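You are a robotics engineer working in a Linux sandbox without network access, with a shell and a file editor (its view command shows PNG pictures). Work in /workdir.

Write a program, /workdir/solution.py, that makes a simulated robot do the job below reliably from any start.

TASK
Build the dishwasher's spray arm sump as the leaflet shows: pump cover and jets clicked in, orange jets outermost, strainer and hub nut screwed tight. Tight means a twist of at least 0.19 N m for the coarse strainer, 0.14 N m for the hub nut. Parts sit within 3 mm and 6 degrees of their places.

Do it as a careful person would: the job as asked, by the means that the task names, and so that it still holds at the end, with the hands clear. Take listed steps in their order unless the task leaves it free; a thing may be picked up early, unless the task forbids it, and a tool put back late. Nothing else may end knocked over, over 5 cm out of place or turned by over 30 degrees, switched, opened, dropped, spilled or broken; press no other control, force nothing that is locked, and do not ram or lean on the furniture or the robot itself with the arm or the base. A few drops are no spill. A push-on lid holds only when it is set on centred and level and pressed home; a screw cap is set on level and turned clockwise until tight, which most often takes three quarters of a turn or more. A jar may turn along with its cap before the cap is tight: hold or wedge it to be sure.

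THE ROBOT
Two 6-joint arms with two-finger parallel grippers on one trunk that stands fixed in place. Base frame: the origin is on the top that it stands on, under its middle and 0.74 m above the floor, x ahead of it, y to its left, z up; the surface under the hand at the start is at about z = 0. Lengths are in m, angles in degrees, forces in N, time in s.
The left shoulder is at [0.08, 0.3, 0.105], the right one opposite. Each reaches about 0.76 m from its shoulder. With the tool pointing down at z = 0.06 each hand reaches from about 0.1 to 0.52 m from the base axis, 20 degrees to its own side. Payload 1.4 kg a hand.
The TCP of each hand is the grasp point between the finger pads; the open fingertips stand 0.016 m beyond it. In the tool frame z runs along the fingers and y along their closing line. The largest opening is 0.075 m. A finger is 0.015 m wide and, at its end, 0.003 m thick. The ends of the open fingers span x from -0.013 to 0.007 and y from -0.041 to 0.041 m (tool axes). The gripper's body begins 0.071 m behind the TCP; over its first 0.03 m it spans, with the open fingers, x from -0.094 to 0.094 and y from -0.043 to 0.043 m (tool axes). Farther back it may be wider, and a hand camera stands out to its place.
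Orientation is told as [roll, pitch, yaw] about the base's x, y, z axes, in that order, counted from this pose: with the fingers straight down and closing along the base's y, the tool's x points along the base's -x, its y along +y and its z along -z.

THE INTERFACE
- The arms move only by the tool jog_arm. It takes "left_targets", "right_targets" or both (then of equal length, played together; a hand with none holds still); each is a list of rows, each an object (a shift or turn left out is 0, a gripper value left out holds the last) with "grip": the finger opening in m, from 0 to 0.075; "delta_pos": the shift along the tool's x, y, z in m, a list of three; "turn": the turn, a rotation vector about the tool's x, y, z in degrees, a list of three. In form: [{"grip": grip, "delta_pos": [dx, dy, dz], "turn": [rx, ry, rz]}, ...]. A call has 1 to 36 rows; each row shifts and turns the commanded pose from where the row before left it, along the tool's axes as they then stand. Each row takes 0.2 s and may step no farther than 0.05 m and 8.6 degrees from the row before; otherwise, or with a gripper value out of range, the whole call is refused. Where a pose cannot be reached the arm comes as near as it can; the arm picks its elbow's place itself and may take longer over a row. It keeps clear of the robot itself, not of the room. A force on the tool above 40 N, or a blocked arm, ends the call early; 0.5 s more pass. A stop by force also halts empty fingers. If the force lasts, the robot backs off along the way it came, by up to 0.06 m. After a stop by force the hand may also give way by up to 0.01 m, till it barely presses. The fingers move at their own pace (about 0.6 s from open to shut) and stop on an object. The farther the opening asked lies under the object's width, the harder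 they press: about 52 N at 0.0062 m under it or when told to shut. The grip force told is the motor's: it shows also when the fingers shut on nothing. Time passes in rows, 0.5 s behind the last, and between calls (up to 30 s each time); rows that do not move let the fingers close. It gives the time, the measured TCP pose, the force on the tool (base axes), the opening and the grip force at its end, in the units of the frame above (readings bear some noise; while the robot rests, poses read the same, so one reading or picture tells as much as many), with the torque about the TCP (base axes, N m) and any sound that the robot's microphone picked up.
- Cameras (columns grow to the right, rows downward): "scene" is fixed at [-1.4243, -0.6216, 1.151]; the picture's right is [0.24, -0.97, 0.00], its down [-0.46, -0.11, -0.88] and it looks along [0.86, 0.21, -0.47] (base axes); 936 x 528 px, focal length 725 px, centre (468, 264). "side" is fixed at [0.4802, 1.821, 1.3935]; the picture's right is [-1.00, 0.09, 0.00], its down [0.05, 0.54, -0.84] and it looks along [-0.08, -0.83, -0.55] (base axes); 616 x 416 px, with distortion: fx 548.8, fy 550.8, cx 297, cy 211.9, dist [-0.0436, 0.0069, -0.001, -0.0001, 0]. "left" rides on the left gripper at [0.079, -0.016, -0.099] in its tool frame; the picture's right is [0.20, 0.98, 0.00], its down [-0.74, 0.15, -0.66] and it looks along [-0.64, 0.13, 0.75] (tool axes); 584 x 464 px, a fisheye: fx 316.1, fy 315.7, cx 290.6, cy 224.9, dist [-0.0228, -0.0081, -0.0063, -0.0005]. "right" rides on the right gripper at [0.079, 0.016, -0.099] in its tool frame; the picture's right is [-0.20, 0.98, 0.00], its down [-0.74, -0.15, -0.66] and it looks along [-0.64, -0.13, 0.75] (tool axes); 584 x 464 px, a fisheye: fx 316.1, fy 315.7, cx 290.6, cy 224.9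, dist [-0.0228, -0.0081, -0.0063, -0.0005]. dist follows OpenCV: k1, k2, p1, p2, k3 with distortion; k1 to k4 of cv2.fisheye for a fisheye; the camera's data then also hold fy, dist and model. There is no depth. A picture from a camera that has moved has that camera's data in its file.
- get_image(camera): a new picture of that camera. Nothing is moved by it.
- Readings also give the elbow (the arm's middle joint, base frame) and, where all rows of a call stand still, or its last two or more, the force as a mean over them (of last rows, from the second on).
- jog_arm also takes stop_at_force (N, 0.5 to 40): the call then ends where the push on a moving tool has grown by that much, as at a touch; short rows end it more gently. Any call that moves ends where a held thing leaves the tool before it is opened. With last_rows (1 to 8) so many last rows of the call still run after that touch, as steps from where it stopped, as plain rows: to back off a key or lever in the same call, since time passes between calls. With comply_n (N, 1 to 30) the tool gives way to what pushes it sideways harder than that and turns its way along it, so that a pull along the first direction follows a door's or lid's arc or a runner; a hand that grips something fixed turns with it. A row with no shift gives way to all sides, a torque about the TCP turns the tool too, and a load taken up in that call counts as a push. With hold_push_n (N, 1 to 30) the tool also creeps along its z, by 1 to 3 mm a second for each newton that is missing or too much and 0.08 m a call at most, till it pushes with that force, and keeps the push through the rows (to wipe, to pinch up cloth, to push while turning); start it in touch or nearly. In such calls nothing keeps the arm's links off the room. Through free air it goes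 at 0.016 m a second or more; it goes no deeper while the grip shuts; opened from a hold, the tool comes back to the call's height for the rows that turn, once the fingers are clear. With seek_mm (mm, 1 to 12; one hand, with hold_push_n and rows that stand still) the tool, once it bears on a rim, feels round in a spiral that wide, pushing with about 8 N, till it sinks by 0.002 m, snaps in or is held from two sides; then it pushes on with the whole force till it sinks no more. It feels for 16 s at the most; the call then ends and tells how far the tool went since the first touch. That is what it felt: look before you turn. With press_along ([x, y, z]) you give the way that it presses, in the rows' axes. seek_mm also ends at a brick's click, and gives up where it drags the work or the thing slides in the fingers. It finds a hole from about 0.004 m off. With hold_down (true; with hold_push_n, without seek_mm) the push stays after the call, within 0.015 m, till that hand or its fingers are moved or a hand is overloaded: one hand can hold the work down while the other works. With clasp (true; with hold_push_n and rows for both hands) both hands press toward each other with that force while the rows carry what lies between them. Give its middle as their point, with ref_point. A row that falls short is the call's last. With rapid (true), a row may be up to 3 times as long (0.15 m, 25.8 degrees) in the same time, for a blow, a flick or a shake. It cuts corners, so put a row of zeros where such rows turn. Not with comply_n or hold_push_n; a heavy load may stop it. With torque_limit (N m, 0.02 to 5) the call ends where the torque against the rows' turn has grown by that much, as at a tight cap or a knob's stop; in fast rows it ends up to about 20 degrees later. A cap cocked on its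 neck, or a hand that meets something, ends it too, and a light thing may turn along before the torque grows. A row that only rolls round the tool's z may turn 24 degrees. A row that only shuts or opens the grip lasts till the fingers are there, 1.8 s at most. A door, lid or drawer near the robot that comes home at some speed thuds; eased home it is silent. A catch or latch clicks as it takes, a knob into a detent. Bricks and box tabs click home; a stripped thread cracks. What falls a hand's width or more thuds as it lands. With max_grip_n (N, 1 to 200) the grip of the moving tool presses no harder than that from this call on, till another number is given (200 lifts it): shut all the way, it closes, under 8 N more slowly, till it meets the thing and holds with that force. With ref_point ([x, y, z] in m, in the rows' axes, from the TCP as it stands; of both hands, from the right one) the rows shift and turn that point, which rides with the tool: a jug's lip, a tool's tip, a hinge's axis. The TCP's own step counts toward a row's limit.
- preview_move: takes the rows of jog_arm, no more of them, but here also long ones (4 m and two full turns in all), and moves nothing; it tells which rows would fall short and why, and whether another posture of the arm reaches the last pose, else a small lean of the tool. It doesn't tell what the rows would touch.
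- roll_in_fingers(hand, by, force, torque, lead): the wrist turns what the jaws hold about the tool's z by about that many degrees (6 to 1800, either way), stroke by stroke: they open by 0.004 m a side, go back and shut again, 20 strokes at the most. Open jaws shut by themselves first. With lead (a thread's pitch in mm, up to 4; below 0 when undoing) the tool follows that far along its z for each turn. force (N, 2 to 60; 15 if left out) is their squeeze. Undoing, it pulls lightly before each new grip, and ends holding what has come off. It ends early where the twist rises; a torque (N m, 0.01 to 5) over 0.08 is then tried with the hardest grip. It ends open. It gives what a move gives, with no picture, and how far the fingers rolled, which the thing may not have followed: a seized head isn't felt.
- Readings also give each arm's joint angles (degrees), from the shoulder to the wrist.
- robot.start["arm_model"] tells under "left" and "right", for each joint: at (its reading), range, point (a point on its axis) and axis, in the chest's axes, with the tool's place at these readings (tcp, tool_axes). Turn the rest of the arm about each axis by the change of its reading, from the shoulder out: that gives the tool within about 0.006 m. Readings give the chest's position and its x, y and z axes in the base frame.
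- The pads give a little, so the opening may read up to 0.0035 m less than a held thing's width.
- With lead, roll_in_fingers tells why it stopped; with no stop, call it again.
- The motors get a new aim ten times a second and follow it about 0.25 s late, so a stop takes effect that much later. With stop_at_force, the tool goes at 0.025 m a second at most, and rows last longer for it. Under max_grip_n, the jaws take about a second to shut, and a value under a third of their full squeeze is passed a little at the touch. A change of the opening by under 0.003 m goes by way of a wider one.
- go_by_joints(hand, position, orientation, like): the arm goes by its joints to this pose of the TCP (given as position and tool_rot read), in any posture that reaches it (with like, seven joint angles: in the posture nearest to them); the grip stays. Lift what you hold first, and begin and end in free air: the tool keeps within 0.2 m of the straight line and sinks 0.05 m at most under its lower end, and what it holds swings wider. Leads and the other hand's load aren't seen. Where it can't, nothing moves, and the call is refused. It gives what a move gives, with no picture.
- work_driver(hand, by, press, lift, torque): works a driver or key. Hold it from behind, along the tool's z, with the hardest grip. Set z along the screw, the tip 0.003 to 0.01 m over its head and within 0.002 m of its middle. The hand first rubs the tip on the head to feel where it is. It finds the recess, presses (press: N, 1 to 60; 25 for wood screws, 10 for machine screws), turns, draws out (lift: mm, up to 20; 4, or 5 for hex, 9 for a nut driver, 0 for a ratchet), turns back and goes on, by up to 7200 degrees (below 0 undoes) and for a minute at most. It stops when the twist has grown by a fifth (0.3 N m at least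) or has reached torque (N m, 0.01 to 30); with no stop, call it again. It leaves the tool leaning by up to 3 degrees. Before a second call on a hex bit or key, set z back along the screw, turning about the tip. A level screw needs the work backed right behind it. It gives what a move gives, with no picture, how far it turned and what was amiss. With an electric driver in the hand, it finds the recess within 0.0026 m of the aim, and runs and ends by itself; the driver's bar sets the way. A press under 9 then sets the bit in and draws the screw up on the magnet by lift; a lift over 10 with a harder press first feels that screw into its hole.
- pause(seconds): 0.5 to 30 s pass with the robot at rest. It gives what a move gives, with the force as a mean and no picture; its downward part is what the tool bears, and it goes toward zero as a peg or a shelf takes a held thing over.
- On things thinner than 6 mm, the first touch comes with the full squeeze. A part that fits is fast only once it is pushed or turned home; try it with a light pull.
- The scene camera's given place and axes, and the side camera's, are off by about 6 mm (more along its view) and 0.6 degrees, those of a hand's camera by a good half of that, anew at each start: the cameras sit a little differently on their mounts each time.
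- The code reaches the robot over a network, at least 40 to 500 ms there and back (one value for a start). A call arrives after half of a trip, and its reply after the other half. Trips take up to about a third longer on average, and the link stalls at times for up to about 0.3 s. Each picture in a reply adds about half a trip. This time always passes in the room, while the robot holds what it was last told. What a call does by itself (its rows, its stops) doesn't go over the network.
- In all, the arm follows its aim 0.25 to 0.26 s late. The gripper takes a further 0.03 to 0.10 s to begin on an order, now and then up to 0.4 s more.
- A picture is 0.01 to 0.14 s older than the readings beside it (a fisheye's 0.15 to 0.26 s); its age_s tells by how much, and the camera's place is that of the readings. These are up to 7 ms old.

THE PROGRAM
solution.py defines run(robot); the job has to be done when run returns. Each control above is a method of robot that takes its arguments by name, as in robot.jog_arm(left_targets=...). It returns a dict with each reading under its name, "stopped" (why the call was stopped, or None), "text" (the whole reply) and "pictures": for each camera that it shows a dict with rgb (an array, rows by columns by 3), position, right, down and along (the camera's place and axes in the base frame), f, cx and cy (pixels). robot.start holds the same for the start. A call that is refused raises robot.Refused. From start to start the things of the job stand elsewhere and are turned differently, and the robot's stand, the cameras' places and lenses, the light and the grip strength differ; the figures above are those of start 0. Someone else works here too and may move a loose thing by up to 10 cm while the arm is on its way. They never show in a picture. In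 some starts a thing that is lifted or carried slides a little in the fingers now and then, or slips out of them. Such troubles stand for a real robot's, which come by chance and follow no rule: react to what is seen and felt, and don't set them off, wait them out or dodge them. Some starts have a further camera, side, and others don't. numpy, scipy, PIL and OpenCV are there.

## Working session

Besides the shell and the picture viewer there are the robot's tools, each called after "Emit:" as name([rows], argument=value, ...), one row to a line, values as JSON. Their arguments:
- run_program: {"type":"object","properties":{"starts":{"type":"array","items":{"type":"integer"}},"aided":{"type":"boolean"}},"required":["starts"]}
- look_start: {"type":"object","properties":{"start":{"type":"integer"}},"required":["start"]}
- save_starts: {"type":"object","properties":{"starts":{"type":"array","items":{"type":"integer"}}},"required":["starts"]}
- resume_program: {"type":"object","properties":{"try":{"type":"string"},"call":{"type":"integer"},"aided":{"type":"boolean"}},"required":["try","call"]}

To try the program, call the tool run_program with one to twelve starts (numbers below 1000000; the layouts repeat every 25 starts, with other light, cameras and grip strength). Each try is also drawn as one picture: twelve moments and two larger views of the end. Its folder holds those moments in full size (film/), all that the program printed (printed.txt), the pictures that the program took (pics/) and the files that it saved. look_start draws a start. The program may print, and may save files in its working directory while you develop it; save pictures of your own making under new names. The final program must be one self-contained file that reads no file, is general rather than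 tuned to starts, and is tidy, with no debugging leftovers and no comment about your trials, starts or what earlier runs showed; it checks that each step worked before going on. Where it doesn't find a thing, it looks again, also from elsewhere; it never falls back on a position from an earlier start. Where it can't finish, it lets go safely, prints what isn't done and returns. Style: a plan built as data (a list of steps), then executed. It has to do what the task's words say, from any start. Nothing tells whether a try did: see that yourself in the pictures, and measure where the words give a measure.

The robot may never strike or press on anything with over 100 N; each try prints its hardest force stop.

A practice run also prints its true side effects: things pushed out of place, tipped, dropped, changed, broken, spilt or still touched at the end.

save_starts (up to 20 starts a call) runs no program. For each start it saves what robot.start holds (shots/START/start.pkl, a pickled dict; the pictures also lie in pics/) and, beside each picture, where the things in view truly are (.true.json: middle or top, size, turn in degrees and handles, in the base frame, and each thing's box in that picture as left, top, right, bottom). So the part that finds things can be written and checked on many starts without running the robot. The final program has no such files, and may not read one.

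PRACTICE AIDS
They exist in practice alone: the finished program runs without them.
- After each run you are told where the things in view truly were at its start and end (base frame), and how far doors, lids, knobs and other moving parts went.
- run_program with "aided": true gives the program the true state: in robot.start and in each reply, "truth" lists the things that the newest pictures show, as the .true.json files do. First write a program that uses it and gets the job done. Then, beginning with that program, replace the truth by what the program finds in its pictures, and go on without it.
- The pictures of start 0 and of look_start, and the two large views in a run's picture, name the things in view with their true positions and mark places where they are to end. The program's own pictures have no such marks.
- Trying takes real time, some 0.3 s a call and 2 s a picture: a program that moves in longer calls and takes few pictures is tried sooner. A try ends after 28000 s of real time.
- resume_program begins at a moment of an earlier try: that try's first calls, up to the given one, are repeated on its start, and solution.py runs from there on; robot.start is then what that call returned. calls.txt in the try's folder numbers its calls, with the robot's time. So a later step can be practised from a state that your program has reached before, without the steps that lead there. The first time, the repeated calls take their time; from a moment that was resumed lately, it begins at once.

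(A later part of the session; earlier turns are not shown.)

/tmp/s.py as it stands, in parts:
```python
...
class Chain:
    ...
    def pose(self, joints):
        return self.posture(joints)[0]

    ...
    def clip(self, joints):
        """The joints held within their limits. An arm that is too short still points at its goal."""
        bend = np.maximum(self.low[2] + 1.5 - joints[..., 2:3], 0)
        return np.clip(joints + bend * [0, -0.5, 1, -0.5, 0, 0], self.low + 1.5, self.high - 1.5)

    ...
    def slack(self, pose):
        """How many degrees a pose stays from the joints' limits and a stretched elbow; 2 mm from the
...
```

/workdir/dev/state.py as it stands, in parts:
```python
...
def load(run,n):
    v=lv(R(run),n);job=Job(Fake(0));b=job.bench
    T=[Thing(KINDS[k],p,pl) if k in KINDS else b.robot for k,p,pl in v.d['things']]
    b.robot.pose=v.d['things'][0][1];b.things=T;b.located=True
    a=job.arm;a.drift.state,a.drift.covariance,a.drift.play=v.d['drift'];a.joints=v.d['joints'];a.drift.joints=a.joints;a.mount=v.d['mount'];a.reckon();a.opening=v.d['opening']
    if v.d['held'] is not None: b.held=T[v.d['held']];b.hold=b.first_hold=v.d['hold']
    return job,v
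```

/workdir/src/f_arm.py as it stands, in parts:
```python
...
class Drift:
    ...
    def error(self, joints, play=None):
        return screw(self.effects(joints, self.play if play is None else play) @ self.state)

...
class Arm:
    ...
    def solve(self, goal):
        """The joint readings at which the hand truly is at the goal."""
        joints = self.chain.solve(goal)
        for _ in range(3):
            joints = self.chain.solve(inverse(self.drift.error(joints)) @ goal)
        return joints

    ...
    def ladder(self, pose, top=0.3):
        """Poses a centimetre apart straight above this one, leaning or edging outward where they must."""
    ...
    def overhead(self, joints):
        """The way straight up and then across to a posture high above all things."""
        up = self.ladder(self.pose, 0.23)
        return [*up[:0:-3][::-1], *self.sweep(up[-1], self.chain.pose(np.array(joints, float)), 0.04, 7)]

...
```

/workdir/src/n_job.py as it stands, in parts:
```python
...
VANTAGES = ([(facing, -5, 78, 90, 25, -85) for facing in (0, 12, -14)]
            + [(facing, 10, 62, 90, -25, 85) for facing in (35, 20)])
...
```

```bash
cd /workdir; cat src/n_job.py
```

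```text
from m_choosing import *  # DEV


# ---------------------------------------------------------------- the job

STOWED = (35, -25, 100, 88, 0, 0)
VANTAGES = ([(facing, -5, 78, 90, 25, -85) for facing in (0, 12, -14)]
            + [(facing, 10, 62, 90, -25, 85) for facing in (35, 20)])
LOOKOUTS = ([(facing, -5, 78, 90, 25, -85) for facing in (8, 30, 52, -14, -36, -58, -80, -102)],
            [(facing, -5, 78, 90, -25, 85) for facing in (-91, -69)]
            + [(facing, 10, 62, 90, -25, 85) for facing in (-47, -25, -3, 19, 41, 63)])


class Job:
    """The right arm carries out the steps; each action is a method that raises Trouble if it fails."""

    ATTEMPTS = 8

    def __init__(self, robot):
        self.robot = robot
        self.arm, self.idle_arm = Arm(robot, "right"), Arm(robot, "left")
        body = Shape().tube(60, 0, 400).solid((-150, -850, 0), (750, WALL / MM, 400))
        for arm in (self.arm, self.idle_arm):
            body.tube(66 if arm is self.arm else 100, 0, 145, arm.chain.base[:2] / MM)
        self.bench = Bench(self.arm, Kind("robot", body))
        self.hand = Hand(self.arm, self.bench)
        self.planner = Planner(self.hand)
        self.prepared = self.oriented = self.surveyed = False
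        self.parts, self.failures = {}, 0

    def carry_out(self, step):
        """Tries a step till it has worked, looking at everything anew after each failure."""
        for self.failures in range(self.ATTEMPTS):
            say('=====', step.action, step.kind.name, self.failures)  # DEV
            try:
                if not self.prepared:
                    self.prepare()
                if not self.oriented:
                    self.orient()
                if not self.surveyed and not self.bench.held:
                    self.survey()
                getattr(self, step.action)(step)
                return True
            except Exception as trouble:
                print(f"{step}: {trouble}")
                say('TROUBLE', str(trouble), '' if isinstance(trouble, Trouble) else __import__('traceback').format_exc())  # DEV
                self.oriented = self.surveyed = False
        return False

    # -- looking round

    def prepare(self):
        """Puts the left arm out of the way, and finds how the right hand's camera sits."""
        self.idle_arm.follow(self.idle_arm.overhead(STOWED))
        mounted = self.arm.find_mount(self.robot.start["pictures"]["right"])
        for joints in LOOKOUTS[0]:
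            if not mounted:
                self.arm.follow(self.arm.overhead(joints))
                mounted = self.arm.find_mount(self.robot.get_image(camera="right")["pictures"]["right"])
        say('mount', mounted)  # DEV
        self.prepared = True

    def look_from(self, joints):
        self.hand.go(self.arm.overhead(joints))
        return self.bench.look()

    def orient(self):
        """Frees the hand from the work, takes it up and finds the sump."""
        arm, bench = self.arm, self.bench
        if bench.held and bench.held.placed:
            self.hand.let_go()
        if not bench.held and arm.opening < 0.004:
            arm.grip(0.008)
        if arm.cramped:
            self.hand.move(shifted(arm.pose, heading(arm.joints[0]) * 0.03 + Z * 0.015))
        lookouts = VANTAGES if bench.located else VANTAGES + LOOKOUTS[0] + LOOKOUTS[1]
        if not any(bench.locate_sump(self.look_from(joints)) for joints in lookouts):
            raise Trouble("the sump is nowhere to be seen")
        for thing in bench.things:
            if thing.placed and thing.kind is SPRAY_ARM:
                bench.find_turn(thing, bench.look())
        self.oriented = True

    def survey(self):
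        """Finds all loose things. If a part stays missing, it looks from elsewhere, and in the tub."""
        bench, views = self.bench, []
        doubted = bench.loose()
        bench.things = [thing for thing in bench.things if thing not in doubted]
        for lookouts in LOOKOUTS:
            views += [self.look_from(joints) for joints in lookouts]
            bench.things += [thing for thing in doubted if bench.confirm(thing, views)]
            doubted = []
            bench.find_beside_sump(views)
            if not any(kind.pinches for kind in bench.missing()):
                break
        else:
            bench.find_in_sump(views)
        self.surveyed = True

    # -- bringing a part to its seat

    def fetch(self, step):
        """Picks up a part for this step. It is set down anew first if no grasp suits its seat, if it
        lies and had better be stood up, or if it keeps failing as it is held."""
        bench, hand, planner = self.bench, self.hand, self.planner
        for laid in range(5):
            things = [bench.held] if bench.held else [thing for thing in bench.loose() if thing.kind is step.kind]
            if not things:
                raise Trouble(f"no {step.kind.name} is to be seen")
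            lying = laid < 2 and angle_between(things[0].pose[:3, 2], Z) > 60
            afresh = step.kind.stands and (lying or bench.held and self.failures > 1)
            for thing in () if afresh else things:
                grasp = planner.best_grasp(thing, step)
                if grasp:
                    if not bench.held:
                        hand.pick(thing, *grasp)
                    self.parts[step] = thing
                    return thing
            _, pose, grasp = planner.best_lay(things[0], step)
            if not bench.held:
                hand.pick(things[0], *grasp)
            hand.lay(pose)
            self.find_again(things[0])
        raise Trouble(f"the {step.kind.name} cannot be turned the right way up")

    def find_again(self, thing):
        """Sees how a part that was set down has come to rest."""
        arm, bench = self.arm, self.bench
        bench.things.remove(thing)
        views = []
        for rung in (4, 7):
            self.hand.go(arm.ladder(arm.pose)[1:rung + 1], grip=OPEN)
            views.append(bench.look())
        if not bench.find_near(thing.kind, thing.middle, views):
            self.survey()

    def set_in(self, step):
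        """Brings the held part over its seat, lowers it from gate to gate and feels it in.
        Each time it catches on a rim, the next try aims a little to another side."""
        arm, bench, hand = self.arm, self.bench, self.hand
        thing, room, hold = bench.held, bench.room(), bench.hold
        score = self.planner.rate_seats(step, inverse(hold)[None], bench.pinch, room)[:, 0]
        if step.torque:
            seats = shifted(self.planner.seats(step), Z * step.rest * MM)
            score += hand.stroke(seats @ inverse(hold), bench.pinch, room, seats[0, :3, 3], STROKE) / 20
        if score.max() < 0:
            raise Trouble(f"the {thing.kind.name} cannot be set in as it is held")
        within = (step.play * MM / 2, 0.002, 1, 0.4 if step.kind is SCREEN else 6)
        loose = [bench.one(kind) for kind in step.seat if kind is not TUB]

        def seat():
            return self.planner.seats(step)[score.argmax()]

        def tool_at(height, aside=0):
            return shifted(seat(), Z * height * MM + aside) @ inverse(bench.hold)

        def height_now():
            return (arm.pose @ bench.hold - seat())[2, 3] / MM

        def measure():
            view = bench.look(*loose)
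            seen = [bench.sight(base, view, 0.001, 3) for base in loose]
            say('  seat off', (thing.pose - seat())[:3, 3] / MM, spin_of(thing.pose @ inverse(seat())))  # DEV
            return view, all(seen)

        def lower(height, aside=0):
            if gap(bench.hold, hold)[1] > 5:
                if self.planner.rate_seats(step, inverse(bench.hold)[None], bench.pinch, room)[score.argmax()] < 0:
                    raise Trouble(f"the {thing.kind.name} has turned in the fingers")
            if height_now() > height + 14:
                hand.move(arm.ladder(tool_at(height))[:2][-1], 0.005)
            hand.settle(tool_at(height, aside), bench.hold[:3, 3], within)

        def press(force):
            arm.lean_on(seat()[:3, 3], -Z * force)
            arm.ease(0.8)
            hand.check_grip()

        def sink(aside, snaps):
            """Goes down by steps, and presses lightly where the part stays behind. Tells if it gets down."""
            lower(step.entry + 3, aside)
            for height in (*np.arange(step.entry - 6, step.rest, -9), step.rest - 2.5):
                caught = max(height + 3.5, step.depth)
                if arm.snaps == snaps and height_now() > height + 1:
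                    arm.nudge(tool_at(height, aside), bench.hold[:3, 3], within, free=False)
                    say('  probe got', height, height_now(), aside * 1000)  # DEV
                if arm.snaps == snaps and height_now() > caught:
                    press(step.touch)
                    say('  pressed', height_now())  # DEV
                    if arm.snaps == snaps and height_now() > caught:
                        return False
            return True

        def feel_in(aside):
            """Tells if the part has snapped in or, if it is not to snap, is seen to have gone in."""
            snaps = arm.snaps
            if not sink(aside, snaps) and step.push:
                hand.seek(step.push)
                say('  sought', height_now())  # DEV
            say('  down', height_now())  # DEV
            for share in (0.4, 1, 1.3, 1.5) if step.push else ():
                if arm.snaps == snaps and -9 < height_now() < step.depth + 1:
                    press(step.push * share)
            arm.ease(0.8)
            hand.check_grip()
            if step.push:
                return arm.snaps > snaps
            measure()
            return step.admits((thing.pose - seat())[:3, 3] / MM)

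        say('seat', score.max(), 'joints', arm.chain.solve(tool_at(0)))  # DEV
        ladder = arm.ladder(tool_at(step.gates[1]))
        hand.travel(ladder[min(len(ladder) - 1, round((step.gates[0] - step.gates[1]) / 10))])
        view, seen = measure()
        bench.check_unmoved(view)
        if not seen and step.push:
            raise Trouble("the place for the part is not where it was")
        for gate in step.gates[1:]:
            for _ in range(3):
                lower(gate)
                measure()
                if np.abs(arm.miss(tool_at(gate), bench.hold[:3, 3], within)).max() < 2:
                    break
        for attempt in range(3 if step.push else 6):
            thing.placed = feel_in(heading(137.5 * attempt + 60 * self.failures) * np.sqrt(attempt) * MM)
            if thing.placed:
                return
            hand.move(shifted(arm.pose, Z * (step.gates[-1] + 3 - height_now()) * MM), 0.003, free=False)
            measure()
            lower(step.gates[-1])
            measure()
        raise Trouble(f"the {thing.kind.name} does not go in")

    def to_seat(self, thing, step):
        """Takes a part to sit in its place, turned as it is."""
        seats = self.planner.seats(step)
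        turn = seats[0, :3, :3] if step.kind is SCREEN else about(2, bearing(thing.pose[:3, 0]))
        self.bench.put(thing, frame(seats[0, :3, 3], turn))

    def seen_seated(self, thing, step, depth):
        """Tells if a part is seen to sit in its place, from here or from farther off. None if unseen."""
        arm, bench, seated = self.arm, self.bench, None
        for attempt in range(4):
            if attempt:
                self.hand.go(arm.ladder(arm.pose)[:5] if attempt == 1 else arm.overhead(VANTAGES[attempt - 2]))
            self.to_seat(thing, step)
            seat = thing.pose
            if bench.sight(thing, bench.look(thing), 0.0015, 2, 0.002):
                off = (thing.pose - seat)[:3, 3] / MM
                say('  SEATED', off)  # DEV
                seated = np.hypot(*off[:2]) < 4 and off[2] < depth
                if seated:
                    return True
                if bench.match.support > 0.6 and bench.match.count > 100 and attempt:
                    return False
        return seated

    def seen_on_thread(self, thing, pivot, near):
        """Sees how a part stands on its thread, from here if the hand is near, and else from above."""
        bench = self.bench
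        for joints in [None] * near + VANTAGES:
            thing.stand(pivot, bearing(thing.pose[:3, 0]))
            view = self.look_from(joints) if joints else bench.look(thing)
            if joints and thing.kind.period:
                bench.find_turn(thing, view)
            if bench.sight(thing, view, 0.001, 8, 0.002):
                thing.stand(pivot, bearing(thing.pose[:3, 0]))
                return True
        return False

    # -- the actions

    def bring(self, step):
        """Fetches a part and sets it in, unless it has got there in an earlier try. Returns it."""
        seat = self.planner.seats(step)[0]
        for thing in self.bench.loose() if self.failures and not step.push else ():
            if thing.kind is step.kind and step.admits((thing.pose - seat)[:3, 3] / MM):
                thing.placed, self.parts[step] = angle_between(thing.pose[:3, 2], Z) < 6, thing
        if step not in self.parts or not self.parts[step].placed:
            self.fetch(step)
            self.set_in(step)
        return self.parts[step]

    def insert(self, step):
        """Sets a part in, lets go of it and sees that it has gone down into its place."""
        thing = self.bring(step)
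        if self.bench.held:
            self.hand.let_go()
        if not self.seen_seated(thing, step, step.depth + 0.5):
            thing.placed = False
            raise Trouble(f"the {thing.kind.name} does not sit in its place")

    def click(self, step):
        """Presses a part in till it is heard to snap, and lets go without its popping out."""
        thing = self.bring(step)
        snaps = self.arm.snaps
        try:
            if self.bench.held:
                self.hand.let_go()
        finally:
            thing.placed = self.arm.snaps >= snaps
            self.to_seat(thing, step)
        if not thing.placed:
            raise Trouble(f"the {thing.kind.name} has popped out again")

    def screw(self, step):
        """Sets a part on its thread and turns it, stroke by stroke, till it is tight."""
        arm, bench, hand = self.arm, self.bench, self.hand
        thing, grasp, turned = self.bring(step), None, 0
        while turned > -3600:
            pivot = self.planner.seats(step)[0, :3, 3]
            if not bench.held:
                thing.placed = self.seen_on_thread(thing, pivot, near=bool(turned))
                if not thing.placed:
                    raise Trouble(f"the {thing.kind.name} is not seen on its thread")
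                degrees, grasp = self.planner.best_stroke(thing, pivot, STROKE)
                hand.grasp(thing, *grasp, 0)
            elif not grasp:
                degrees = -hand.stroke(arm.pose[None], bench.pinch, bench.room(), pivot, STROKE)[0]
            if hand.twist(pivot, degrees, step.torque):
                hand.let_go()
                if self.seen_seated(thing, step, 4) is False:
                    raise Trouble(f"the {thing.kind.name} is tight, but does not sit in its place")
                return
            turned += min(degrees, -30)
            if grasp and not thing.kind.period:
                hand.wind_back(pivot, degrees, *grasp)
            else:
                hand.let_go()
            say('  AFTER', turned, thing.middle * 1000)  # DEV
        raise Trouble(f"the {thing.kind.name} does not come tight")

    def align(self, step):
        """Pushes the spray arm round till it lies in line, within so many degrees of play."""
        bench = self.bench
        thing = bench.one(step.kind)
        for _ in range(8):
            self.to_seat(thing, step)
            if not any(bench.find_turn(thing, self.look_from(joints)) for joints in VANTAGES):
                raise Trouble(f"the {thing.kind.name} is not to be seen")
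            off = wrap(bearing(self.planner.seats(step)[0, :3, 0]) - bearing(thing.pose[:3, 0]), 180)
            say('  align', off)  # DEV
            if abs(off) < step.play:
                return
            tool, degrees = self.planner.best_push(thing, off)
            self.hand.push(thing, tool, degrees)
            bench.put(thing, turn_about(thing.middle, Z * degrees) @ thing.pose)
        raise Trouble(f"the {thing.kind.name} does not stay in line")

    def withdraw(self):
        """Puts back whatever is still held, and takes the hand up and away."""
        bench, hand = self.bench, self.hand
        try:
            if bench.held and bench.held.placed:
                hand.let_go()
            elif bench.held:
                hand.lay(hand.grasped, wary=False)
            hand.go(self.arm.overhead(LOOKOUTS[0][4]))
        except (Trouble, self.robot.Refused) as trouble:
            print(f"While withdrawing: {trouble}")


def run(robot):
    job = Job(robot)
    for index, step in enumerate(PLAN):
        if not job.carry_out(step):
            print("Not done:", "; ".join(map(str, PLAN[index:])))
            break
    else:
        print("The sump is built.")
    job.withdraw()
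```

```bash
cd /workdir; cat src/k_bench.py src/j_finding.py; cat dev/state.py; cat /tmp/q10.py; cat /tmp/ed.py
```

```text
from j_finding import *  # DEV


# ---------------------------------------------------------------- keeping track of things

LOOSE = [SCREEN, SPRAY_ARM, CUP, BOTTLE, FILTER, COVER, STRAINER, IMPELLER, VALVE, NUT, WASHER,
         *[BLUE_JET] * 4, *[ORANGE_JET] * 2]


class Bench:
    """The things on the table and the one in the hand, as the hand's camera has seen them."""

    def __init__(self, arm, robot):
        self.arm, self.robot = arm, Thing(robot, np.eye(4), True)
        self.things = [self.robot] + [Thing(kind, np.eye(4), True) for kind in (TUB, JIG, BEHIND)]
        self.held = self.pinch = self.hold = self.first_hold = None
        self.located, self.suspects, self.match = False, [], Match(None, 0, 0, None)

    def one(self, kind):
        return next(thing for thing in self.things if thing.kind is kind)

    def loose(self):
        return [thing for thing in self.things if not thing.placed and thing is not self.held]

    def jets(self):
        return [thing for thing in self.things if thing.kind in (BLUE_JET, ORANGE_JET) and thing.placed]

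    def solids(self, *without):
        return [thing.solid for thing in self.things if thing not in (*without, self.held)]

    def screens(self, *without):
        return [(Group(self.solids(self.one(BEHIND), *without)), np.eye(4))]

    def room(self, *without):
        return Room(self.solids(*without))

    def put(self, thing, pose):
        for jet in self.jets() if thing.kind is SPRAY_ARM else ():
            jet.pose = pose @ inverse(thing.pose) @ jet.pose
        thing.pose = pose

    # -- the hand and what it holds

    def look(self, *unsure):
        """Takes a picture, and from it learns how the held part sits and where the hand is."""
        arm, view = self.arm, self.arm.picture()
        if self.held:
            self.see_hold(view)
            view.free = view.beside(carry(self.hold, piece) for piece in self.held.kind.pieces)
        view.pose = arm.pose @ arm.mount
        before, match = arm.pose, Match(np.eye(4), 0, 0, 0)  # DEV
        if self.located:
            marks = [thing for thing in self.things if thing not in (*unsure, self.held)
                     and (thing.kind.snug if thing.placed else thing.kind.pinches and not self.held)]
            scene = Group([thing.solid for thing in marks], self.solids(*marks))
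            match = self.match = search(view, scene, np.eye(4), 1.5 * arm.drift.ways(), keep=2)
            if match.count > 30 and match.support > (0.4 if match.count > 100 else 0.5):
                arm.correct(inverse(match.pose) @ arm.pose, match.spread)
        view.pose = arm.pose @ arm.mount
        if self.held:
            self.held.pose = arm.pose @ self.hold
        n = devlog.view(view, self, match)  # DEV
        say('  look', n, match.support, int(match.count), 'moved', (arm.pose - before)[:3, 3] * 1000, spin_of(arm.pose @ inverse(before)), 'resid', (inverse(match.pose) @ before - arm.pose)[:3, 3] * 1000, devlog.truth(arm, self.held))  # DEV
        return view

    def take(self, thing, pinch, closing):
        """The jaws have shut on a part; they have centred it and turned it square to the pads."""
        hold = inverse(self.arm.pose) @ thing.pose
        centre = carry(hold, pinch.centre)
        hold = shifted(turn_about(centre, swing(hold[:3, :3] @ closing, Y)) @ hold, -Y * centre[1])
        self.held, self.pinch, self.hold, self.first_hold = thing, pinch, hold, hold

    def see_hold(self, view):
        """Sees how the part sits in the fingers. It takes clear signs to believe that it has slid."""
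        shape, centre = self.held.kind.shape, carry(self.first_hold, self.pinch.centre)
        others = [(Group(self.solids()), inverse(self.arm.pose))]
        first = self.first_hold
        match = refine([view], shape, first, freedom(centre, (0.001, 0.0004, 0.001), 0.5), others)
        for turn, gain, support in ((1.5, 3, 0.5), (12, 6, 0.62)):
            slid = search(view, shape, first, freedom(centre, (0.006, 0.0006, 0.006), (1, turn, 1)), others)
            if slid.count > 1.15 * match.count + gain and slid.support > max(match.support, support):
                match, self.first_hold = slid, slid.pose
                say('  SLID', turn, (slid.pose - first)[:3, 3] * 1000, spin_of(slid.pose @ inverse(first)))  # DEV
        if match.support < 0.25:
            ways = freedom(centre, (0.005, 0.001, 0.005), (4, 6, 4))
            slid = max((search(view, shape, turn_about(centre, Y * angle) @ first, ways, others, keep=2)
                        for angle in range(-75, 76, 15)), key=merit)
            if slid.count > 2 * match.count + 10 and slid.support > 0.46:
                match, self.first_hold = slid, slid.pose
                say('  SLID', 'far', (slid.pose - first)[:3, 3] * 1000, spin_of(slid.pose @ inverse(first)))  # DEV
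        say('  hold', match.support, int(match.count), slid.support, int(slid.count), 'centre', carry(match.pose, self.pinch.centre) * 1000, 'turn', spin_of(match.pose @ inverse(self.first_hold)))  # DEV
        if match.support > 0.3:
            self.hold = match.pose

    # -- the things

    def sight(self, thing, view, shift, yaw, rise=0.001):
        """Brings a thing's pose up to date, if the view shows it within these bounds."""
        tilt = 0.2 if angle_between(thing.pose[:3, 2], Z) < 3 else 1.5
        ways = np.vstack([freedom(thing.middle, (shift, shift, rise), (tilt, tilt, yaw)),
                          self.arm.drift.ways()])
        match = search(view, thing.kind.shape, thing.pose, ways, self.screens(thing))
        say('  sight', thing.kind.name, match.support, int(match.count), 'by', (carry(match.pose, thing.kind.middle) - thing.middle) * 1000, spin_of(match.pose @ inverse(thing.pose)), 'at', carry(match.pose, thing.kind.middle) * 1000, devlog.truth(self.arm, thing))  # DEV
        seen = match.support > 0.4 and match.count > 10
        if seen:
            self.put(thing, match.pose)
        return seen

    def check_unmoved(self, view, *without):
        """Makes sure that the sump and the loose things in view are where they were last seen."""
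        if self.match.support < 0.28 and self.match.count > 100 * self.match.support:
            raise Trouble("the sump has been moved")
        for thing in self.loose():
            if thing not in (*without, *self.suspects) and np.linalg.norm(thing.middle - view.eye) < 0.3:
                ways = freedom(thing.middle, 0.003, 1)
                match = refine([view], *thing.solid, ways, self.screens(thing), (6, 3, 1.5))
                if match.support < 0.2 and match.count > 30 * match.support:
                    self.suspects.append(thing)
                    say('  unmoved?', thing.kind.name, match.support, match.count, thing.middle * 1000)  # DEV
                    raise Trouble(f"the {thing.kind.name} has been moved")

    def locate_sump(self, view):
        """Finds the sump, with all that is built into it, wherever the latest view shows it."""
        last = self.one(TUB).pose
        into, stays = inverse(last), (self.robot, self.one(BEHIND) if self.located else None)
        built = [thing for thing in self.things if thing.placed and thing not in stays]
        sump = Group(*([(thing.kind.shape, into @ thing.pose) for thing in built if thing.kind.snug == snug]
                       for snug in (True, False)))
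        pose = find_sump(view, sump, self.arm.drift.ways(), last if self.located else None)
        if pose is not None and pose is not last:
            for thing in built:
                thing.pose = pose @ into @ thing.pose
            self.arm.drift.shaken(0.003)
            self.located = True
        return pose is not None

    def confirm(self, thing, views):
        """Tells if several views together show a thing where it was, and brings it up to date."""
        others = self.screens(thing)
        match = refine(best_views(views, thing.kind, thing.pose, others), *thing.solid,
                       freedom(thing.middle, 0.002, 2), others)
        say('  confirm', thing.kind.name, match.support, int(match.count), (carry(match.pose, thing.kind.middle) - thing.middle) * 1000)  # DEV
        if match.support > 0.54 and match.count > 20:
            self.put(thing, match.pose)
            return True
        return False

    def missing(self):
        kinds = list(LOOSE)
        for thing in self.things:
            if thing.kind in kinds:
                kinds.remove(thing.kind)
        return kinds

    def floor(self, top):
        """How high each cell of the grid lies, up to the top; below zero where no part can be fetched."""
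        self.robot.pose = screw(self.arm.drift.state[:6])
        floor = np.minimum(Room([thing.solid for thing in self.things if thing.placed]).height(GRID), top)
        barred = Room([self.robot.solid, self.one(BEHIND).solid]).height(GRID) > 0
        return np.where(barred | (np.linalg.norm(GRID - self.arm.chain.base, axis=-1) > 0.68), -MM, floor)

    def find_one(self, kind, views, floor, unmasked=(), perched=False):
        known = Group([thing.solid for thing in self.things if thing is not self.held and not (
            thing.placed and thing.kind in (self.robot.kind, JIG, BEHIND, *unmasked))]).pieces()
        pose = find(views, kind, floor, known, self.screens(), perched)
        if pose is not None:
            self.things.append(Thing(kind, pose))
            say('   ', devlog.truth(self.arm, self.things[-1], True))  # DEV
        return pose is not None

    def find_near(self, kind, spot, views):
        near = np.linalg.norm((GRID - spot)[..., :2], axis=-1) < 0.1
        return self.find_one(kind, views, np.where(near, self.floor(BOARD * MM), -MM))

    def find_beside_sump(self, views):
        floor = self.floor(BOARD * MM)
        for kind in self.missing():
            self.find_one(kind, views, floor)

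    def find_in_sump(self, views):
        """Looks for what is missing in the tub and on what is built, lying there or else perched."""
        for kind in self.missing():
            for perched, top in ((False, 1), (False, RIM * MM), (True, RIM * MM)) if kind.pinches else ():
                if self.find_one(kind, views, self.floor(top), (TUB, SCREEN, SPRAY_ARM), perched):
                    break

    def find_turn(self, thing, view):
        """Finds how far a placed thing has swung round on its axis. Tells if the view shows it."""
        ways = np.vstack([freedom(thing.middle, 0.001, (0.2, 0.2, 5)), self.arm.drift.ways()])
        match = max((refine([view], thing.kind.shape, turn_about(thing.middle, Z * yaw) @ thing.pose, ways,
                            self.screens(thing, *self.jets()), (8, 6, 4, 3, 2, 1.5))
                     for yaw in range(-90, 90, 6)), key=merit)
        say('  turn', match.support, int(match.count), bearing(match.pose[:3, 0]), devlog.truth(self.arm, thing))  # DEV
        seen = match.support > 0.4 and match.count > 40
        if seen:
            yaw = bearing(match.pose[:3, 0]) - bearing(thing.pose[:3, 0])
            self.put(thing, turn_about(thing.middle, Z * yaw) @ thing.pose)
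        return seen
from i_kinds import *  # DEV
from devlog import say  # DEV


# ---------------------------------------------------------------- finding things

CELL = 0.0025
GRID = np.stack(np.meshgrid(np.arange(0.05, 0.68, CELL), np.arange(-0.8, 0.45, CELL), 0), -1)[:, :, 0]


def stains(views, paint, points, known):
    """For each point, the share of the views that see the paint there; near ones count more."""
    stained, seen = 0, 0.5
    for view in views:
        sight, clear = view.eye - points, view.beside(known)
        weight = np.abs(sight[..., 2]) / (sight ** 2).sum(-1) ** 2
        masks = sample(np.dstack([clear, clear & view.stain(paint)]).astype(np.float32), view.project(points))
        stained, seen = stained + weight * masks[..., 1], seen + weight * masks[..., 0]
    return (stained / seen).astype(np.float32)


def patch_filter(sizes, yaw):
    """Weighs a round or oblong patch against the band around it."""
    band = 6 + min(sizes) / 3
    reach = int((np.linalg.norm(sizes) + band) * MM / CELL) + 1
    cells = np.stack(np.meshgrid(*[np.arange(-reach, reach + 1)] * 2), -1) * CELL / MM @ about(2, yaw)[:2, :2]
    outside = (np.abs(cells) - sizes).max(-1) if len(sizes) == 2 else np.hypot(*cells.T) - sizes[0]
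    inside, around = outside <= 0, (outside > 2) & (outside <= band)
    return inside / inside.sum() - 1.5 * around / around.sum()


def spots(views, kind, floor, known=()):
    """Places and yaws at which the views show a patch like that of this kind, the likeliest first.
    The floor tells the height of each cell, and is below zero where nothing is sought."""
    paint, sizes, height = kind.patch
    shares = stains(views, paint, GRID + Z * (floor[..., None] + height * MM), known)
    yaws = range(0, 180, 6) if len(sizes) == 2 else [0]
    fits = np.array([cv2.filter2D(shares, -1, patch_filter(sizes, yaw), borderType=cv2.BORDER_CONSTANT)
                     for yaw in yaws])
    best = fits.max(0) * (floor >= 0)
    while best.max() > 0.1:
        cell = np.unravel_index(best.argmax(), best.shape)
        say('   spot', kind.name, float(best.max()), GRID[cell] * 1000, yaws[fits[:, cell[0], cell[1]].argmax()])  # DEV
        yield GRID[cell] + Z * floor[cell], yaws[fits[:, cell[0], cell[1]].argmax()]
        best[np.linalg.norm(GRID - GRID[cell], axis=-1) < (min(sizes) + 8) * MM] = 0


def best_views(views, kind, pose, others, count=3):
    def worth(view):
        return len(view.visible(kind.shape, pose, others).point) / np.linalg.norm(view.eye - pose[:3, 3]) ** 2
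    return sorted(views, key=worth)[-count:]


def merit(match):
    return match.count * (1 - 0.4 / max(match.support, 0.01))


def identify(views, kind, spot, yaw, others, perched):
    """The best match among the ways in which a thing of this kind can lie, or be perched, on the spot."""
    views = best_views(views, kind, kind.resting(spot, about(2, yaw)), others)
    step = 45 if len(kind.patch[1]) == 1 else 180
    matches = []
    for tilt in range(20, 180, 28) if perched else kind.tilts:
        turns = [about(2, toward) @ about(1, tilt) @ about(2, yaw + own)
                 for toward in (range(0, 360, 30) if tilt % 180 else [0])
                 for own in range(0, kind.period or 1, step)]
        for pose in kind.resting(spot + Z * 0.003, np.array(turns)):
            if perched:
                ways = freedom(carry(pose, kind.middle), (0.01, 0.01, 0.018), 10)
                pose = search(views[-1], kind.shape, pose, ways, others, keep=1).pose
            ways = freedom(carry(pose, kind.middle), 0.005, (8, 8, 12 if step < 90 or tilt else 3))
            matches.append(refine(views, kind.shape, pose, ways, others, (8, 6, 4, 3, 2, 1.5)))
        say('     tilt', tilt, [(round(merit(m)), round(m.support, 2), round(angle_between(m.pose[:3, 2], Z))) for m in sorted(matches[-len(turns):], key=merit)[::-1][:3]].__repr__().replace('np.float64', ''))  # DEV
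    best = max(matches, key=merit).pose
    ways = freedom(carry(best, kind.middle), 0.002, 4)
    matches += [refine(views, kind.shape, best @ frame(rotation=about(2, own)), ways, others, (6, 4, 3, 2, 1.5))
                for own in range(0, kind.period if step < 90 else 0, 10)]
    return max(matches, key=merit)


def find(views, kind, floor, known, others, perched=False):
    """Where a thing of this kind lies beside the known pieces, or None."""
    matches = []
    for spot, yaw in islice(spots(views, kind, floor, known), 3 if perched else 8):
        match = identify(views, kind, spot, yaw, others, perched)
        if merit(match) > np.interp(match.support, (0.5, 0.63), (55, 18)):
            matches.append(match)
            if match.support > 0.65:
                break
    say('  find', kind.name, [x for m in matches for x in (m.support * 100, m.count, *carry(m.pose, kind.middle) * 1000, angle_between(m.pose[:3, 2], Z))])  # DEV
    return max(matches, key=merit).pose if matches else None


def find_sump(view, sump, ways, last=None):
    """Where the sump stands, as far as a view that may be off in these ways tells, or None.
    If it was seen before, it is sought there, and then as far around as it can have been pushed."""
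    guesses = [frame(spot, about(2, yaw + turn))
               for spot, yaw in islice(spots([view], TUB, np.zeros(GRID.shape[:2])), 3) for turn in (0, 180)]
    if last is not None:
        pushes = sorted(product(np.arange(-4, 5) * 0.025, np.arange(-4, 5) * 0.025, [0]), key=np.linalg.norm)
        guesses = [last, *(guess for guess in guesses if gap(guess, last)[0] < 0.13 and gap(guess, last)[1] < 45),
                   *shifted(last, pushes[:61])]
    places = []
    for guess in guesses:
        free = np.vstack([freedom(guess[:3, 3], (0.012, 0.012, 0), (0, 0, 4)) * (guess is not last), ways])
        match = search(view, sump, guess, free, keep=3)
        say('  sump', guess is last, match.support, int(match.count), match.pose[:3, 3] * 1000, bearing(match.pose[:3, 0]))  # DEV
        if match.support > 0.46 and match.count > (90 if last is not None else 250):
            amounts = np.linalg.lstsq(free.T, twist_of(match.pose @ inverse(guess)), rcond=None)[0]
            pose = last if guess is last else screw(amounts[:6] @ free[:6]) @ guess
            places.append((match.count * (1.15 if guess is last else 1), pose))
            if match.support > 0.55:
                break
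    return max(places, key=lambda place: place[0], default=(0, None))[1]
"""rebuilds a Job from a logged view"""
from vw import *
from fake import Fake
import n_job,m_choosing,devlog,time,os
from n_job import *
os.chdir('/tmp')
def load(run,n):
    v=lv(R(run),n);job=Job(Fake(0));b=job.bench
    T=[Thing(KINDS[k],p,pl) if k in KINDS else b.robot for k,p,pl in v.d['things']]
    b.robot.pose=v.d['things'][0][1];b.things=T;b.located=True
    a=job.arm;a.drift.state,a.drift.covariance,a.drift.play=v.d['drift'];a.joints=v.d['joints'];a.drift.joints=a.joints;a.mount=v.d['mount'];a.reckon();a.opening=v.d['opening']
    if v.d['held'] is not None: b.held=T[v.d['held']];b.hold=b.first_hold=v.d['hold']
    return job,v
from state import *
np.set_printoptions(precision=0,suppress=True,linewidth=200)
job,v=load('021_start138',119);a=job.arm;b=job.bench;b.pinch=SCREEN.pinches[0]
step=PLAN[3];seat=job.planner.seats(step)[0]
ladder=a.ladder(shifted(seat,Z*step.gates[1]*MM)@inverse(b.hold));goal=ladder[min(len(ladder)-1,round((step.gates[0]-step.gates[1])/10))]
pts=np.vstack([a.points(),carry(b.hold,np.vstack(SCREEN.pieces))]);room=b.room()
path=a.route(goal,room,pts)
print(len(np.vstack(SCREEN.pieces)))
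for p in path:
    s=p@b.hold;print(p[:3,3]*1000,s[:3,2]*100,'screen',s[:3,3]*1000,'low',carry(s,SCREEN.corners)[:,2].min()*1000//1,a.chain.solve(p),a.solve(p),room.clearance(p[None],pts))
import re
def sub(f,a,b,n=1):
    p='/workdir/src/'+f;s=open(p).read()
    assert s.count(a)>=1,(f,a)
    assert s.count(a)==n or n==0,(f,a,s.count(a))
    open(p,'w').write(s.replace(a,b))
```

```bash
cd /workdir; dev/tp 021 | cut -c1-330; cat > /tmp/q11.py <<'E'
from state import *
np.set_printoptions(precision=0,suppress=True,linewidth=200)
job,v=load('021_start142',68);a=job.arm;b=job.bench;b.pinch=IMPELLER.pinches[0]
print(a.joints,a.pose[:3,3]*1000,a.chain.low,a.chain.high, a.chain.solve(a.pose))
for p in a.ladder(a.pose,0.23):
    j=a.solve(p);c=a.chain.clip(j)
    print(p[:3,3]*1000,a.chain.solve(p),j,round(float(a.chain.slack(p)),1),round(gap(a.drift.error(c)@a.chain.pose(c),p)[0]*1000))
for p in a.overhead(VANTAGES[0]):
    j=a.solve(p);c=a.chain.clip(j)
    print(p[:3,3]*1000,a.chain.solve(p),j,round(float(a.chain.slack(p)),1),round(gap(a.drift.error(c)@a.chain.pose(c),p)[0]*1000))
E
dev/py /tmp/q11.py
```

```text
021_start129: ivalve: iimpeller:t89 ccover:t148 iscreen:t196 ifilter:t257 [the fine filter is not where it was ] ifilter1:t263 sstrainer:t352 iwasher:t573 [the thrust washer cannot be set in as it is held ] iwasher1:t590 iarm:t620 snut:t698 aarm:t1104 cjet:t1130 cjet:t1174 aarm:t1223 cjet:t1227 cjet:t1294 aarm:t1353 cjet:t1358 c
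021_start133: ivalve: iimpeller:t82 ccover:t209 iscreen:t260 ifilter:t342 sstrainer:t391 iwasher:t539 iarm:t584 snut:t631 aarm:t1038 cjet:t1071 cjet:t1125 aarm:t1167 cjet:t1171 cjet:t1212 aarm:t1264 cjet:t1268 cjet:t1326 aarm:t1369 END t1390 cpu 100.46
021_start135: ivalve: iimpeller:t90 ccover:t139 iscreen:t190 ifilter:t255 sstrainer:t306 iwasher:t598 iarm:t658 snut:t724 aarm:t1157 cjet:t1186 cjet:t1232 aarm:t1285 cjet:t1290 cjet:t1336 aarm:t1387 cjet:t1393 cjet:t1449 aarm:t1505 END t1540 cpu 98.70
021_start138: ivalve: iimpeller:t82 ccover:t124 iscreen:t161 [the sump has been moved ] iscreen1:t190 [the sump is nowhere to be seen ] iscreen2:t257 [the sump is nowhere to be seen ] iscreen3:t330 [the sump is nowhere to be seen ] iscreen4:t405 [the sump is nowhere to be seen ] iscreen5:t478 [the sump is nowhere to be seen ] is
021_start139: ivalve: iimpeller:t88 ccover:t142 iscreen:t183 ifilter:t241 sstrainer:t298 iwasher:t451 iarm:t520 snut:t570 aarm:t993 cjet:t1019 cjet:t1060 aarm:t1104 cjet:t1108 cjet:t1160 aarm:t1231 cjet:t1254 cjet:t1302 aarm:t1406 END t1430 cpu 88.88
021_start140: ivalve: iimpeller:t109 [the impeller cannot be taken hold of where it lies ] iimpeller1:t109 [the impeller cannot be taken hold of where it lies ] iimpeller2:t128 [the impeller cannot be taken hold of where it lies ] iimpeller3:t148 [the impeller cannot be taken hold of where it lies ] iimpeller4:t168 [the impeller
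021_start141: ivalve: iimpeller:t135 ccover:t231 iscreen:t300 ifilter:t359 sstrainer:t423 iwasher:t616 iarm:t684 snut:t727 aarm:t1150 cjet:t1178 cjet:t1221 aarm:t1273 cjet:t1277 cjet:t1320 aarm:t1376 cjet:t1381 cjet:t1442 aarm:t1491 END t1516 cpu 125.18
021_start142: ivalve: iimpeller:t108 [the arm cannot reach that far ] iimpeller1:t126 [the arm cannot reach that far ] iimpeller2:t126 [the arm cannot reach that far ] iimpeller3:t126 [the arm cannot reach that far ] iimpeller4:t126 [the arm cannot reach that far ] iimpeller5:t126 [the arm cannot reach that far ] iimpeller6:t126
021_start143: ivalve: iimpeller:t76 ccover:t110 [the fine filter has been moved ] ccover1:t130 [the arm was stopped: it would meet itself ] ccover2:t165 iscreen:t287 ifilter:t338 sstrainer:t390 [the coarse strainer is not where it was ] sstrainer1:t394 iwasher:t590 iarm:t640 snut:t686 aarm:t1158 cjet:t1181 cjet:t1224 aarm:t1274 
021_start145: ivalve: iimpeller:t87 ccover:t136 iscreen:t219 ifilter:t273 sstrainer:t325 iwasher:t568 iarm:t629 snut:t668 aarm:t1058 cjet:t1085 cjet:t1140 aarm:t1184 cjet:t1188 cjet:t1229 aarm:t1269 cjet:t1273 cjet:t1308 aarm:t1349 END t1358 cpu 117.67
021_start176: ivalve: iimpeller:t104 ccover:t152 iscreen:t194 ifilter:t252 sstrainer:t381 [the coarse strainer is not where it was ] sstrainer1:t486 iwasher:t666 iarm:t720 snut:t770 aarm:t1312 cjet:t1340 cjet:t1385 aarm:t1428 cjet:t1433 cjet:t1489 aarm:t1550 cjet:t1556 cjet:t1603 aarm:t1668 END t1694 cpu 126.99
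021_start197: ivalve: iimpeller:t92 [the impeller is not where it was ] iimpeller1:t99 ccover:t170 iscreen:t262 ifilter:t314 sstrainer:t359 iwasher:t504 iarm:t559 snut:t614 aarm:t1030 cjet:t1057 cjet:t1101 aarm:t1149 cjet:t1153 cjet:t1192 aarm:t1237 cjet:t1241 cjet:t1278 aarm:t1382 END t1402 cpu 95.28
[-37.  49.  40.  87.  -8. -39.] [ 413. -581.   39.] [-148.  -88.    8.  -74.  -88. -118.] [173. 118. 161. 102.  88. 118.] [-39.  43.  49.  79.  -7. -35.]
[ 413. -581.   39.] [-39.  43.  49.  79.  -7. -35.] [-37.  49.  40.  87.  -8. -39.] 18.7 0
[ 413. -581.   49.] [-39.  43.  47.  82.  -7. -35.] [-37.  49.  37.  89.  -8. -39.] 17.9 0
[ 413. -581.   59.] [-39.  43.  45.  84.  -7. -35.] [-37.  50.  34.  91.  -8. -39.] 16.9 0
[ 413. -581.   69.] [-39.  44.  42.  86.  -7. -35.] [-37.  50.  31.  94.  -8. -39.] 15.4 0
[ 413. -581.   79.] [-39.  44.  39.  89.  -7. -35.] [-37.  51.  27.  97.  -8. -39.] 12.9 0
[ 413. -581.   89.] [-39.  44.  36.  92.  -7. -35.] [-37.  52.  23. 100.  -8. -39.] 10.3 1
[ 413. -581.   99.] [-39.  45.  33.  94.  -7. -35.] [-37.  54.  17. 104.  -8. -39.] 7.4 18
[ 412. -580.  109.] [-39.  42.  35.  93.  -7. -35.] [-37.  50.  21. 102.  -8. -39.] 9.1 6
[ 412. -580.  119.] [-39.  43.  31.  96.  -7. -35.] [-37.  53.  14. 106.  -8. -39.] 6.0 26
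[ 412. -580.  129.] [-39.  41.  33.  94.  -7. -35.] [-37.  49.  19. 103.  -8. -39.] 7.6 13
[ 412. -580.  139.] [-39.  39.  35.  93.  -7. -35.] [-37.  46.  22. 101.  -8. -39.] 9.1 3
[ 412. -580.  149.] [-39.  40.  30.  96.  -7. -35.] [-37.  49.  14. 106.  -8. -39.] 5.8 25
[ 411. -579.  159.] [-39.  38.  32.  95.  -7. -35.] [-37.  46.  18. 103.  -8. -39.] 7.2 14
[ 411. -579.  169.] [-39.  35.  34.  93.  -7. -35.] [-37.  43.  21. 101.  -8. -39.] 8.6 5
[ 411. -579.  179.] [-39.  37.  28.  97.  -7. -35.] [-37.  47.  11. 107.  -8. -39.] 5.0 30
[ 410. -579.  189.] [-39.  35.  30.  95.  -7. -35.] [-37.  44.  15. 105.  -8. -39.] 6.3 19
[ 410. -578.  198.] [-39.  33.  31.  94.  -7. -35.] [-37.  41.  18. 103.  -8. -39.] 7.6 10
[ 410. -578.  208.] [-39.  31.  32.  93.  -7. -35.] [-37.  39.  20. 101.  -9. -39.] 8.8 2
[ 409. -578.  218.] [-39.  29.  33.  92.  -7. -35.] [-37.  36.  22.  99.  -9. -39.] 10.0 0
[ 409. -578.  228.] [-39.  32.  27.  96.  -7. -35.] [-37.  41.  11. 105.  -9. -39.] 6.1 22
[ 409. -577.  238.] [-39.  30.  28.  95.  -7. -35.] [-37.  38.  14. 103.  -9. -39.] 7.2 13
[ 413. -581.   59.] [-39.  43.  45.  84.  -7. -35.] [-37.  50.  34.  91.  -8. -39.] 16.9 0
[ 413. -581.   89.] [-39.  44.  36.  92.  -7. -35.] [-37.  52.  23. 100.  -8. -39.] 10.3 1
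[ 412. -580.  119.] [-39.  43.  31.  96.  -7. -35.] [-37.  53.  14. 106.  -8. -39.] 6.0 26
[ 412. -580.  149.] [-39.  40.  30.  96.  -7. -35.] [-37.  49.  14. 106.  -8. -39.] 5.8 25
[ 411. -579.  179.] [-39.  37.  28.  97.  -7. -35.] [-37.  47.  11. 107.  -8. -39.] 5.0 30
[ 410. -578.  208.] [-39.  31.  32.  93.  -7. -35.] [-37.  39.  20. 101.  -9. -39.] 8.8 2
[ 409. -577.  238.] [-39.  30.  28.  95.  -7. -35.] [-37.  38.  14. 103.  -9. -39.] 7.2 13
[ 421. -542.  239.] [-36.  27.  32.  94.  -4. -39.] [-33.  34.  21. 101.  -6. -43.] 7.6 4
[ 430. -507.  241.] [-33.  24.  36.  94.  -2. -43.] [-30.  30.  27. 100.  -3. -47.] 8.0 0
[ 436. -471.  242.] [-29.  21.  40.  93.   1. -48.] [-27.  27.  32.  99.  -0. -51.] 8.4 0
[ 439. -435.  243.] [-26.  18.  45.  93.   4. -52.] [-24.  24.  38.  98.   2. -55.] 8.7 0
[ 438. -400.  244.] [-23.  15.  49.  93.   6. -56.] [-21.  20.  43.  97.   5. -59.] 9.1 0
[ 434. -365.  245.] [-20.  12.  53.  92.   9. -60.] [-18.  17.  47.  96.   8. -63.] 9.5 0
[ 427. -332.  245.] [-16.  10.  57.  92.  12. -64.] [-15.  14.  52.  95.  11. -67.] 9.9 0
[ 417. -300.  246.] [-13.   7.  61.  92.  14. -68.] [-12.  11.  57.  95.  13. -71.] 10.2 0
[ 405. -269.  246.] [-10.   4.  65.  91.  17. -73.] [ -9.   8.  61.  94.  16. -75.] 10.6 0
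[ 390. -241.  245.] [ -7.   1.  70.  91.  20. -77.] [ -6.   5.  66.  94.  19. -79.] 11.0 0
[ 373. -214.  245.] [ -3.  -2.  74.  90.  22. -81.] [ -3.   2.  70.  93.  22. -83.] 11.4 0
[ 355. -190.  243.] [  0.  -5.  78.  90.  25. -85.] [  0.  -1.  75.  93.  24. -86.] 11.8 0
```

```bash
cd /workdir; cat src/a_geometry.py src/c_gripper.py; ls runs/021_start140/v | tail -3; dev/ar 021_start140 1 12 3 | cut -c1-220
```

```text
"""Builds the dishwasher's spray arm sump as the leaflet shows.

The hand cameras do all the measuring. Each picture is matched with edge models of the sump, its
board and the parts; that tells where the hand truly is, how a part sits in the fingers and how far
it is from its seat. Poses are 4 x 4 matrices, lengths are in m, the models' own sizes in mm.
"""
from collections import namedtuple
from copy import copy
from dataclasses import dataclass
from functools import lru_cache
from itertools import combinations, islice, product

import cv2
import numpy as np
from scipy.spatial.transform import Rotation

MM = 0.001
X, Y, Z = np.eye(3)


# ---------------------------------------------------------------- geometry

def unit(v):
    v = np.asarray(v, float)
    return v / (np.linalg.norm(v, axis=-1, keepdims=True) + 1e-12)


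def spin(rotvec):
    """Rotation matrix of a rotation vector in degrees."""
    return cv2.Rodrigues(np.radians(np.asarray(rotvec, float)))[0]


def spin_of(matrix):
    """Rotation vector in degrees of a rotation matrix."""
    return Rotation.from_matrix(matrix[:3, :3]).as_rotvec(degrees=True)


def about(axis, degrees):
    """Rotation matrices about the x, y or z axis, told as 0, 1 or 2."""
    angle, first, second = np.radians(degrees), (axis + 1) % 3, (axis + 2) % 3
    matrix = np.zeros(np.shape(angle) + (3, 3))
    matrix[..., axis, axis] = 1
    matrix[..., first, first] = matrix[..., second, second] = np.cos(angle)
    matrix[..., second, first], matrix[..., first, second] = np.sin(angle), -np.sin(angle)
    return matrix


def frame(position=(0, 0, 0), rotation=np.eye(3)):
    batch = np.broadcast_shapes(np.shape(position)[:-1], np.shape(rotation)[:-2])
    pose = np.zeros(batch + (4, 4))
    pose[..., :3, :3], pose[..., :3, 3], pose[..., 3, 3] = rotation, position, 1
    return pose


def inverse(pose):
    return frame(-pose[:3, :3].T @ pose[:3, 3], pose[:3, :3].T)


def carry(pose, points):
    if pose.ndim == 3:
        return np.asarray(points, float) @ pose[:, :3, :3].transpose(0, 2, 1) + pose[:, None, :3, 3]
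    return np.asarray(points, float) @ pose[:3, :3].T + pose[:3, 3]


def shifted(pose, by):
    return frame(by) @ pose


def turn_about(pivot, rotvec):
    rotation = spin(rotvec)
    return frame(pivot - rotation @ pivot, rotation)


def angle_between(a, b):
    return np.degrees(np.arccos(np.clip(unit(a) @ unit(b), -1, 1)))


def swing(a, b):
    """The shortest rotation vector that takes direction a to direction b."""
    return unit(np.cross(a, b)) * angle_between(a, b)


def heading(degrees):
    return about(2, degrees)[..., 0]


def bearing(v):
    return np.degrees(np.arctan2(v[..., 1], v[..., 0]))


def wrap(degrees, period=360):
    return (degrees + period / 2) % period - period / 2


def between(a, b, share):
    """The pose that lies this share of the way from a to b."""
    rotation = spin(share * spin_of(b @ inverse(a))) @ a[:3, :3]
    return frame(a[:3, 3] + share * (b[:3, 3] - a[:3, 3]), rotation)


def gap(a, b):
    """Distance and angle between two poses."""
    return np.linalg.norm(a[:3, 3] - b[:3, 3]), np.linalg.norm(spin_of(b @ inverse(a)))
from b_shapes import *  # DEV


# ---------------------------------------------------------------- the gripper, in the tool frame

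OPEN, TIP = 0.075, 0.016
FINGER_BACK = [(5.35, 2.8, 16), (5.9, 7.3, -11.4), (6.1, 24.8, -53.5)]
FINGER_FRONT = [(5.35, 0, 16), (5.4, 3.25, -58)]
FINGER_FAR = [(-5.35, 0, 16), (-17.5, 0.1, 3), (-51.9, 2.3, -36)]
FINGER_PIECES = [
    [(5.4, 0, 16), (5.4, 2.8, 16), (-5.4, 0, 16), (-5.4, 2.8, 16), (5.9, 7.3, -11.4),
     (5.4, 1, -11.4), (-17.5, 0, 3), (-30, 1, -11.4), (-30, 7, -11.4)],
    [(5.9, 7.3, -11.4), (5.4, 1, -11.4), (-30, 1, -11.4), (-30, 7, -11.4), (6.1, 25, -53),
     (6, 25.5, -76), (5.4, 3, -76), (-74, 3.5, -60), (-74, 25, -62)],
]
PALM = [(x, y, z) for x in (-90, 9) for y in (-48, 48) for z in (-68, -104)]


def finger_points(points, side, opening):
    return (np.array(points, float) + Y * opening / MM / 2) * [1, side, 1]


def finger_shape(opening):
    shape = Shape()
    for side in (-1, 1):
        back, front, far = (finger_points(points, side, opening)
                            for points in (FINGER_BACK, FINGER_FRONT, FINGER_FAR))
        pad, slope = (0, -side, -0.06), (-1, 0, 0.7)
        for start, end, face, other, step in (
                (back[0], back[1], X, (0, side, 0.15), 2), (back[1], back[2], X, (0, side, 0.46), 2),
                (front[0], front[1], X, pad, 2), (front[0], back[0], X, Z, 1),
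                (front[0], far[0], pad, Z, 1.5), (far[0], far[1], pad, slope, 2),
                (far[1], far[2], pad, slope, 3)):
            shape.line(start, end, face, other, BLACK, None, step)
    return shape


def filled(corners, step):
    """Points, about a step apart, along all lines between the corners of a convex piece."""
    points = np.vstack([np.linspace(a, b, int(np.linalg.norm(b - a) / step) + 2)
                        for a, b in combinations(np.array(corners, float), 2)])
    return points[np.unique(np.rint(points / step), axis=0, return_index=True)[1]]


@lru_cache(None)
def gripper_pieces(opening_mm):
    """Points on the convex pieces of the gripper that its camera sees."""
    pieces = [(finger_points(piece, side, opening_mm * MM), step)
              for side in (-1, 1) for piece, step in zip(FINGER_PIECES, (4, 8))] + [(PALM, 20)]
    return [np.vstack([corners, filled(corners, step)]) * MM for corners, step in pieces]


@lru_cache(None)
def hand_points(side, opening_mm):
    """Points all over a hand, with the fingers' heels and racks, the wrist, the camera and its bar."""
    heel = [(x, y, -50) for x in (-96, -85, -74, -63) for y in (2, 10, 18, 26)]
    heels = np.vstack([finger_points(heel, sense, opening_mm * MM) for sense in (-1, 1)])
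    racks = [(x, y, -60) for x in (-92, -81, -70) for y in range(-36, 37, 9)]
    camera = np.array([87, 17 if side == "right" else -17, -109])
    box = camera + 17 * unit(list(product((-1, 0, 1), repeat=3)))
    bar = np.linspace((-44, 0, -102), camera + 7 * Z, 14)
    wrist = [heading(angle) * 32 + (-44, 0, z) for angle in range(0, 360, 45) for z in (-125, -160, -195)]
    return np.vstack([*gripper_pieces(opening_mm), np.vstack([heels, racks, box, bar, wrist]) * MM])
0187.pkl
0189.pkl
0191.pkl
 down -0.28
 c60 r t105 [390.9 -168.2 67.3] w18.6 g17 F [-1.9 -1.3 0.1] 
 hold 0.78 14 0.83 14 centre [-1.4 -0.4 14.8] turn [0 -0 0]
 look 61 0.66 267 moved [0.7 0.1 -0.7] [0 -0 0.1] TRUE [391 -162 47] tilt 6 yaw 127 err [-0.4 -4.8 -2.8]
 seat off [-1.1 1 -0.6] [-0.2 1 9.1]
 c62 r t106 [391.6 -168 66.4] w18.6 g17 F [-2.5 -1.2 -0.3] 
 c63 r t107 [391.7 -168 66.4] w32.8 g0 F [-2.8 -1.1 -0.6] {'max_grip_n': 200} 
 c64 r t109 [393.2 -169.8 89.7] w32.8 g0 F [0 1.3 -3] 
 look 65 0.68 689 moved [2.3 0.5 -0.6] [0 -0.4 0] 
 sight check valve 0.95 31 by [-0.3 0.4 -0.7] [-0 -0 0] at [391.1 -167.5 44.1] TRUE [391 -162 45] tilt 0 yaw 127 err [0.5 -5.9 -0.2]
 SEATED [-0.3 0.4 -0.7]
===== insert impeller 0
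TROUBLE the impeller cannot be taken hold of where it lies 
===== insert impeller 1
 c66 r t112 [353.7 -191.5 244.8] w32.8 g0 F [4.4 -0.5 4.2] 
 look 67 0.76 953 moved [-2.8 -1.2 -0.8] [-0.5 0.4 0.1] 
```

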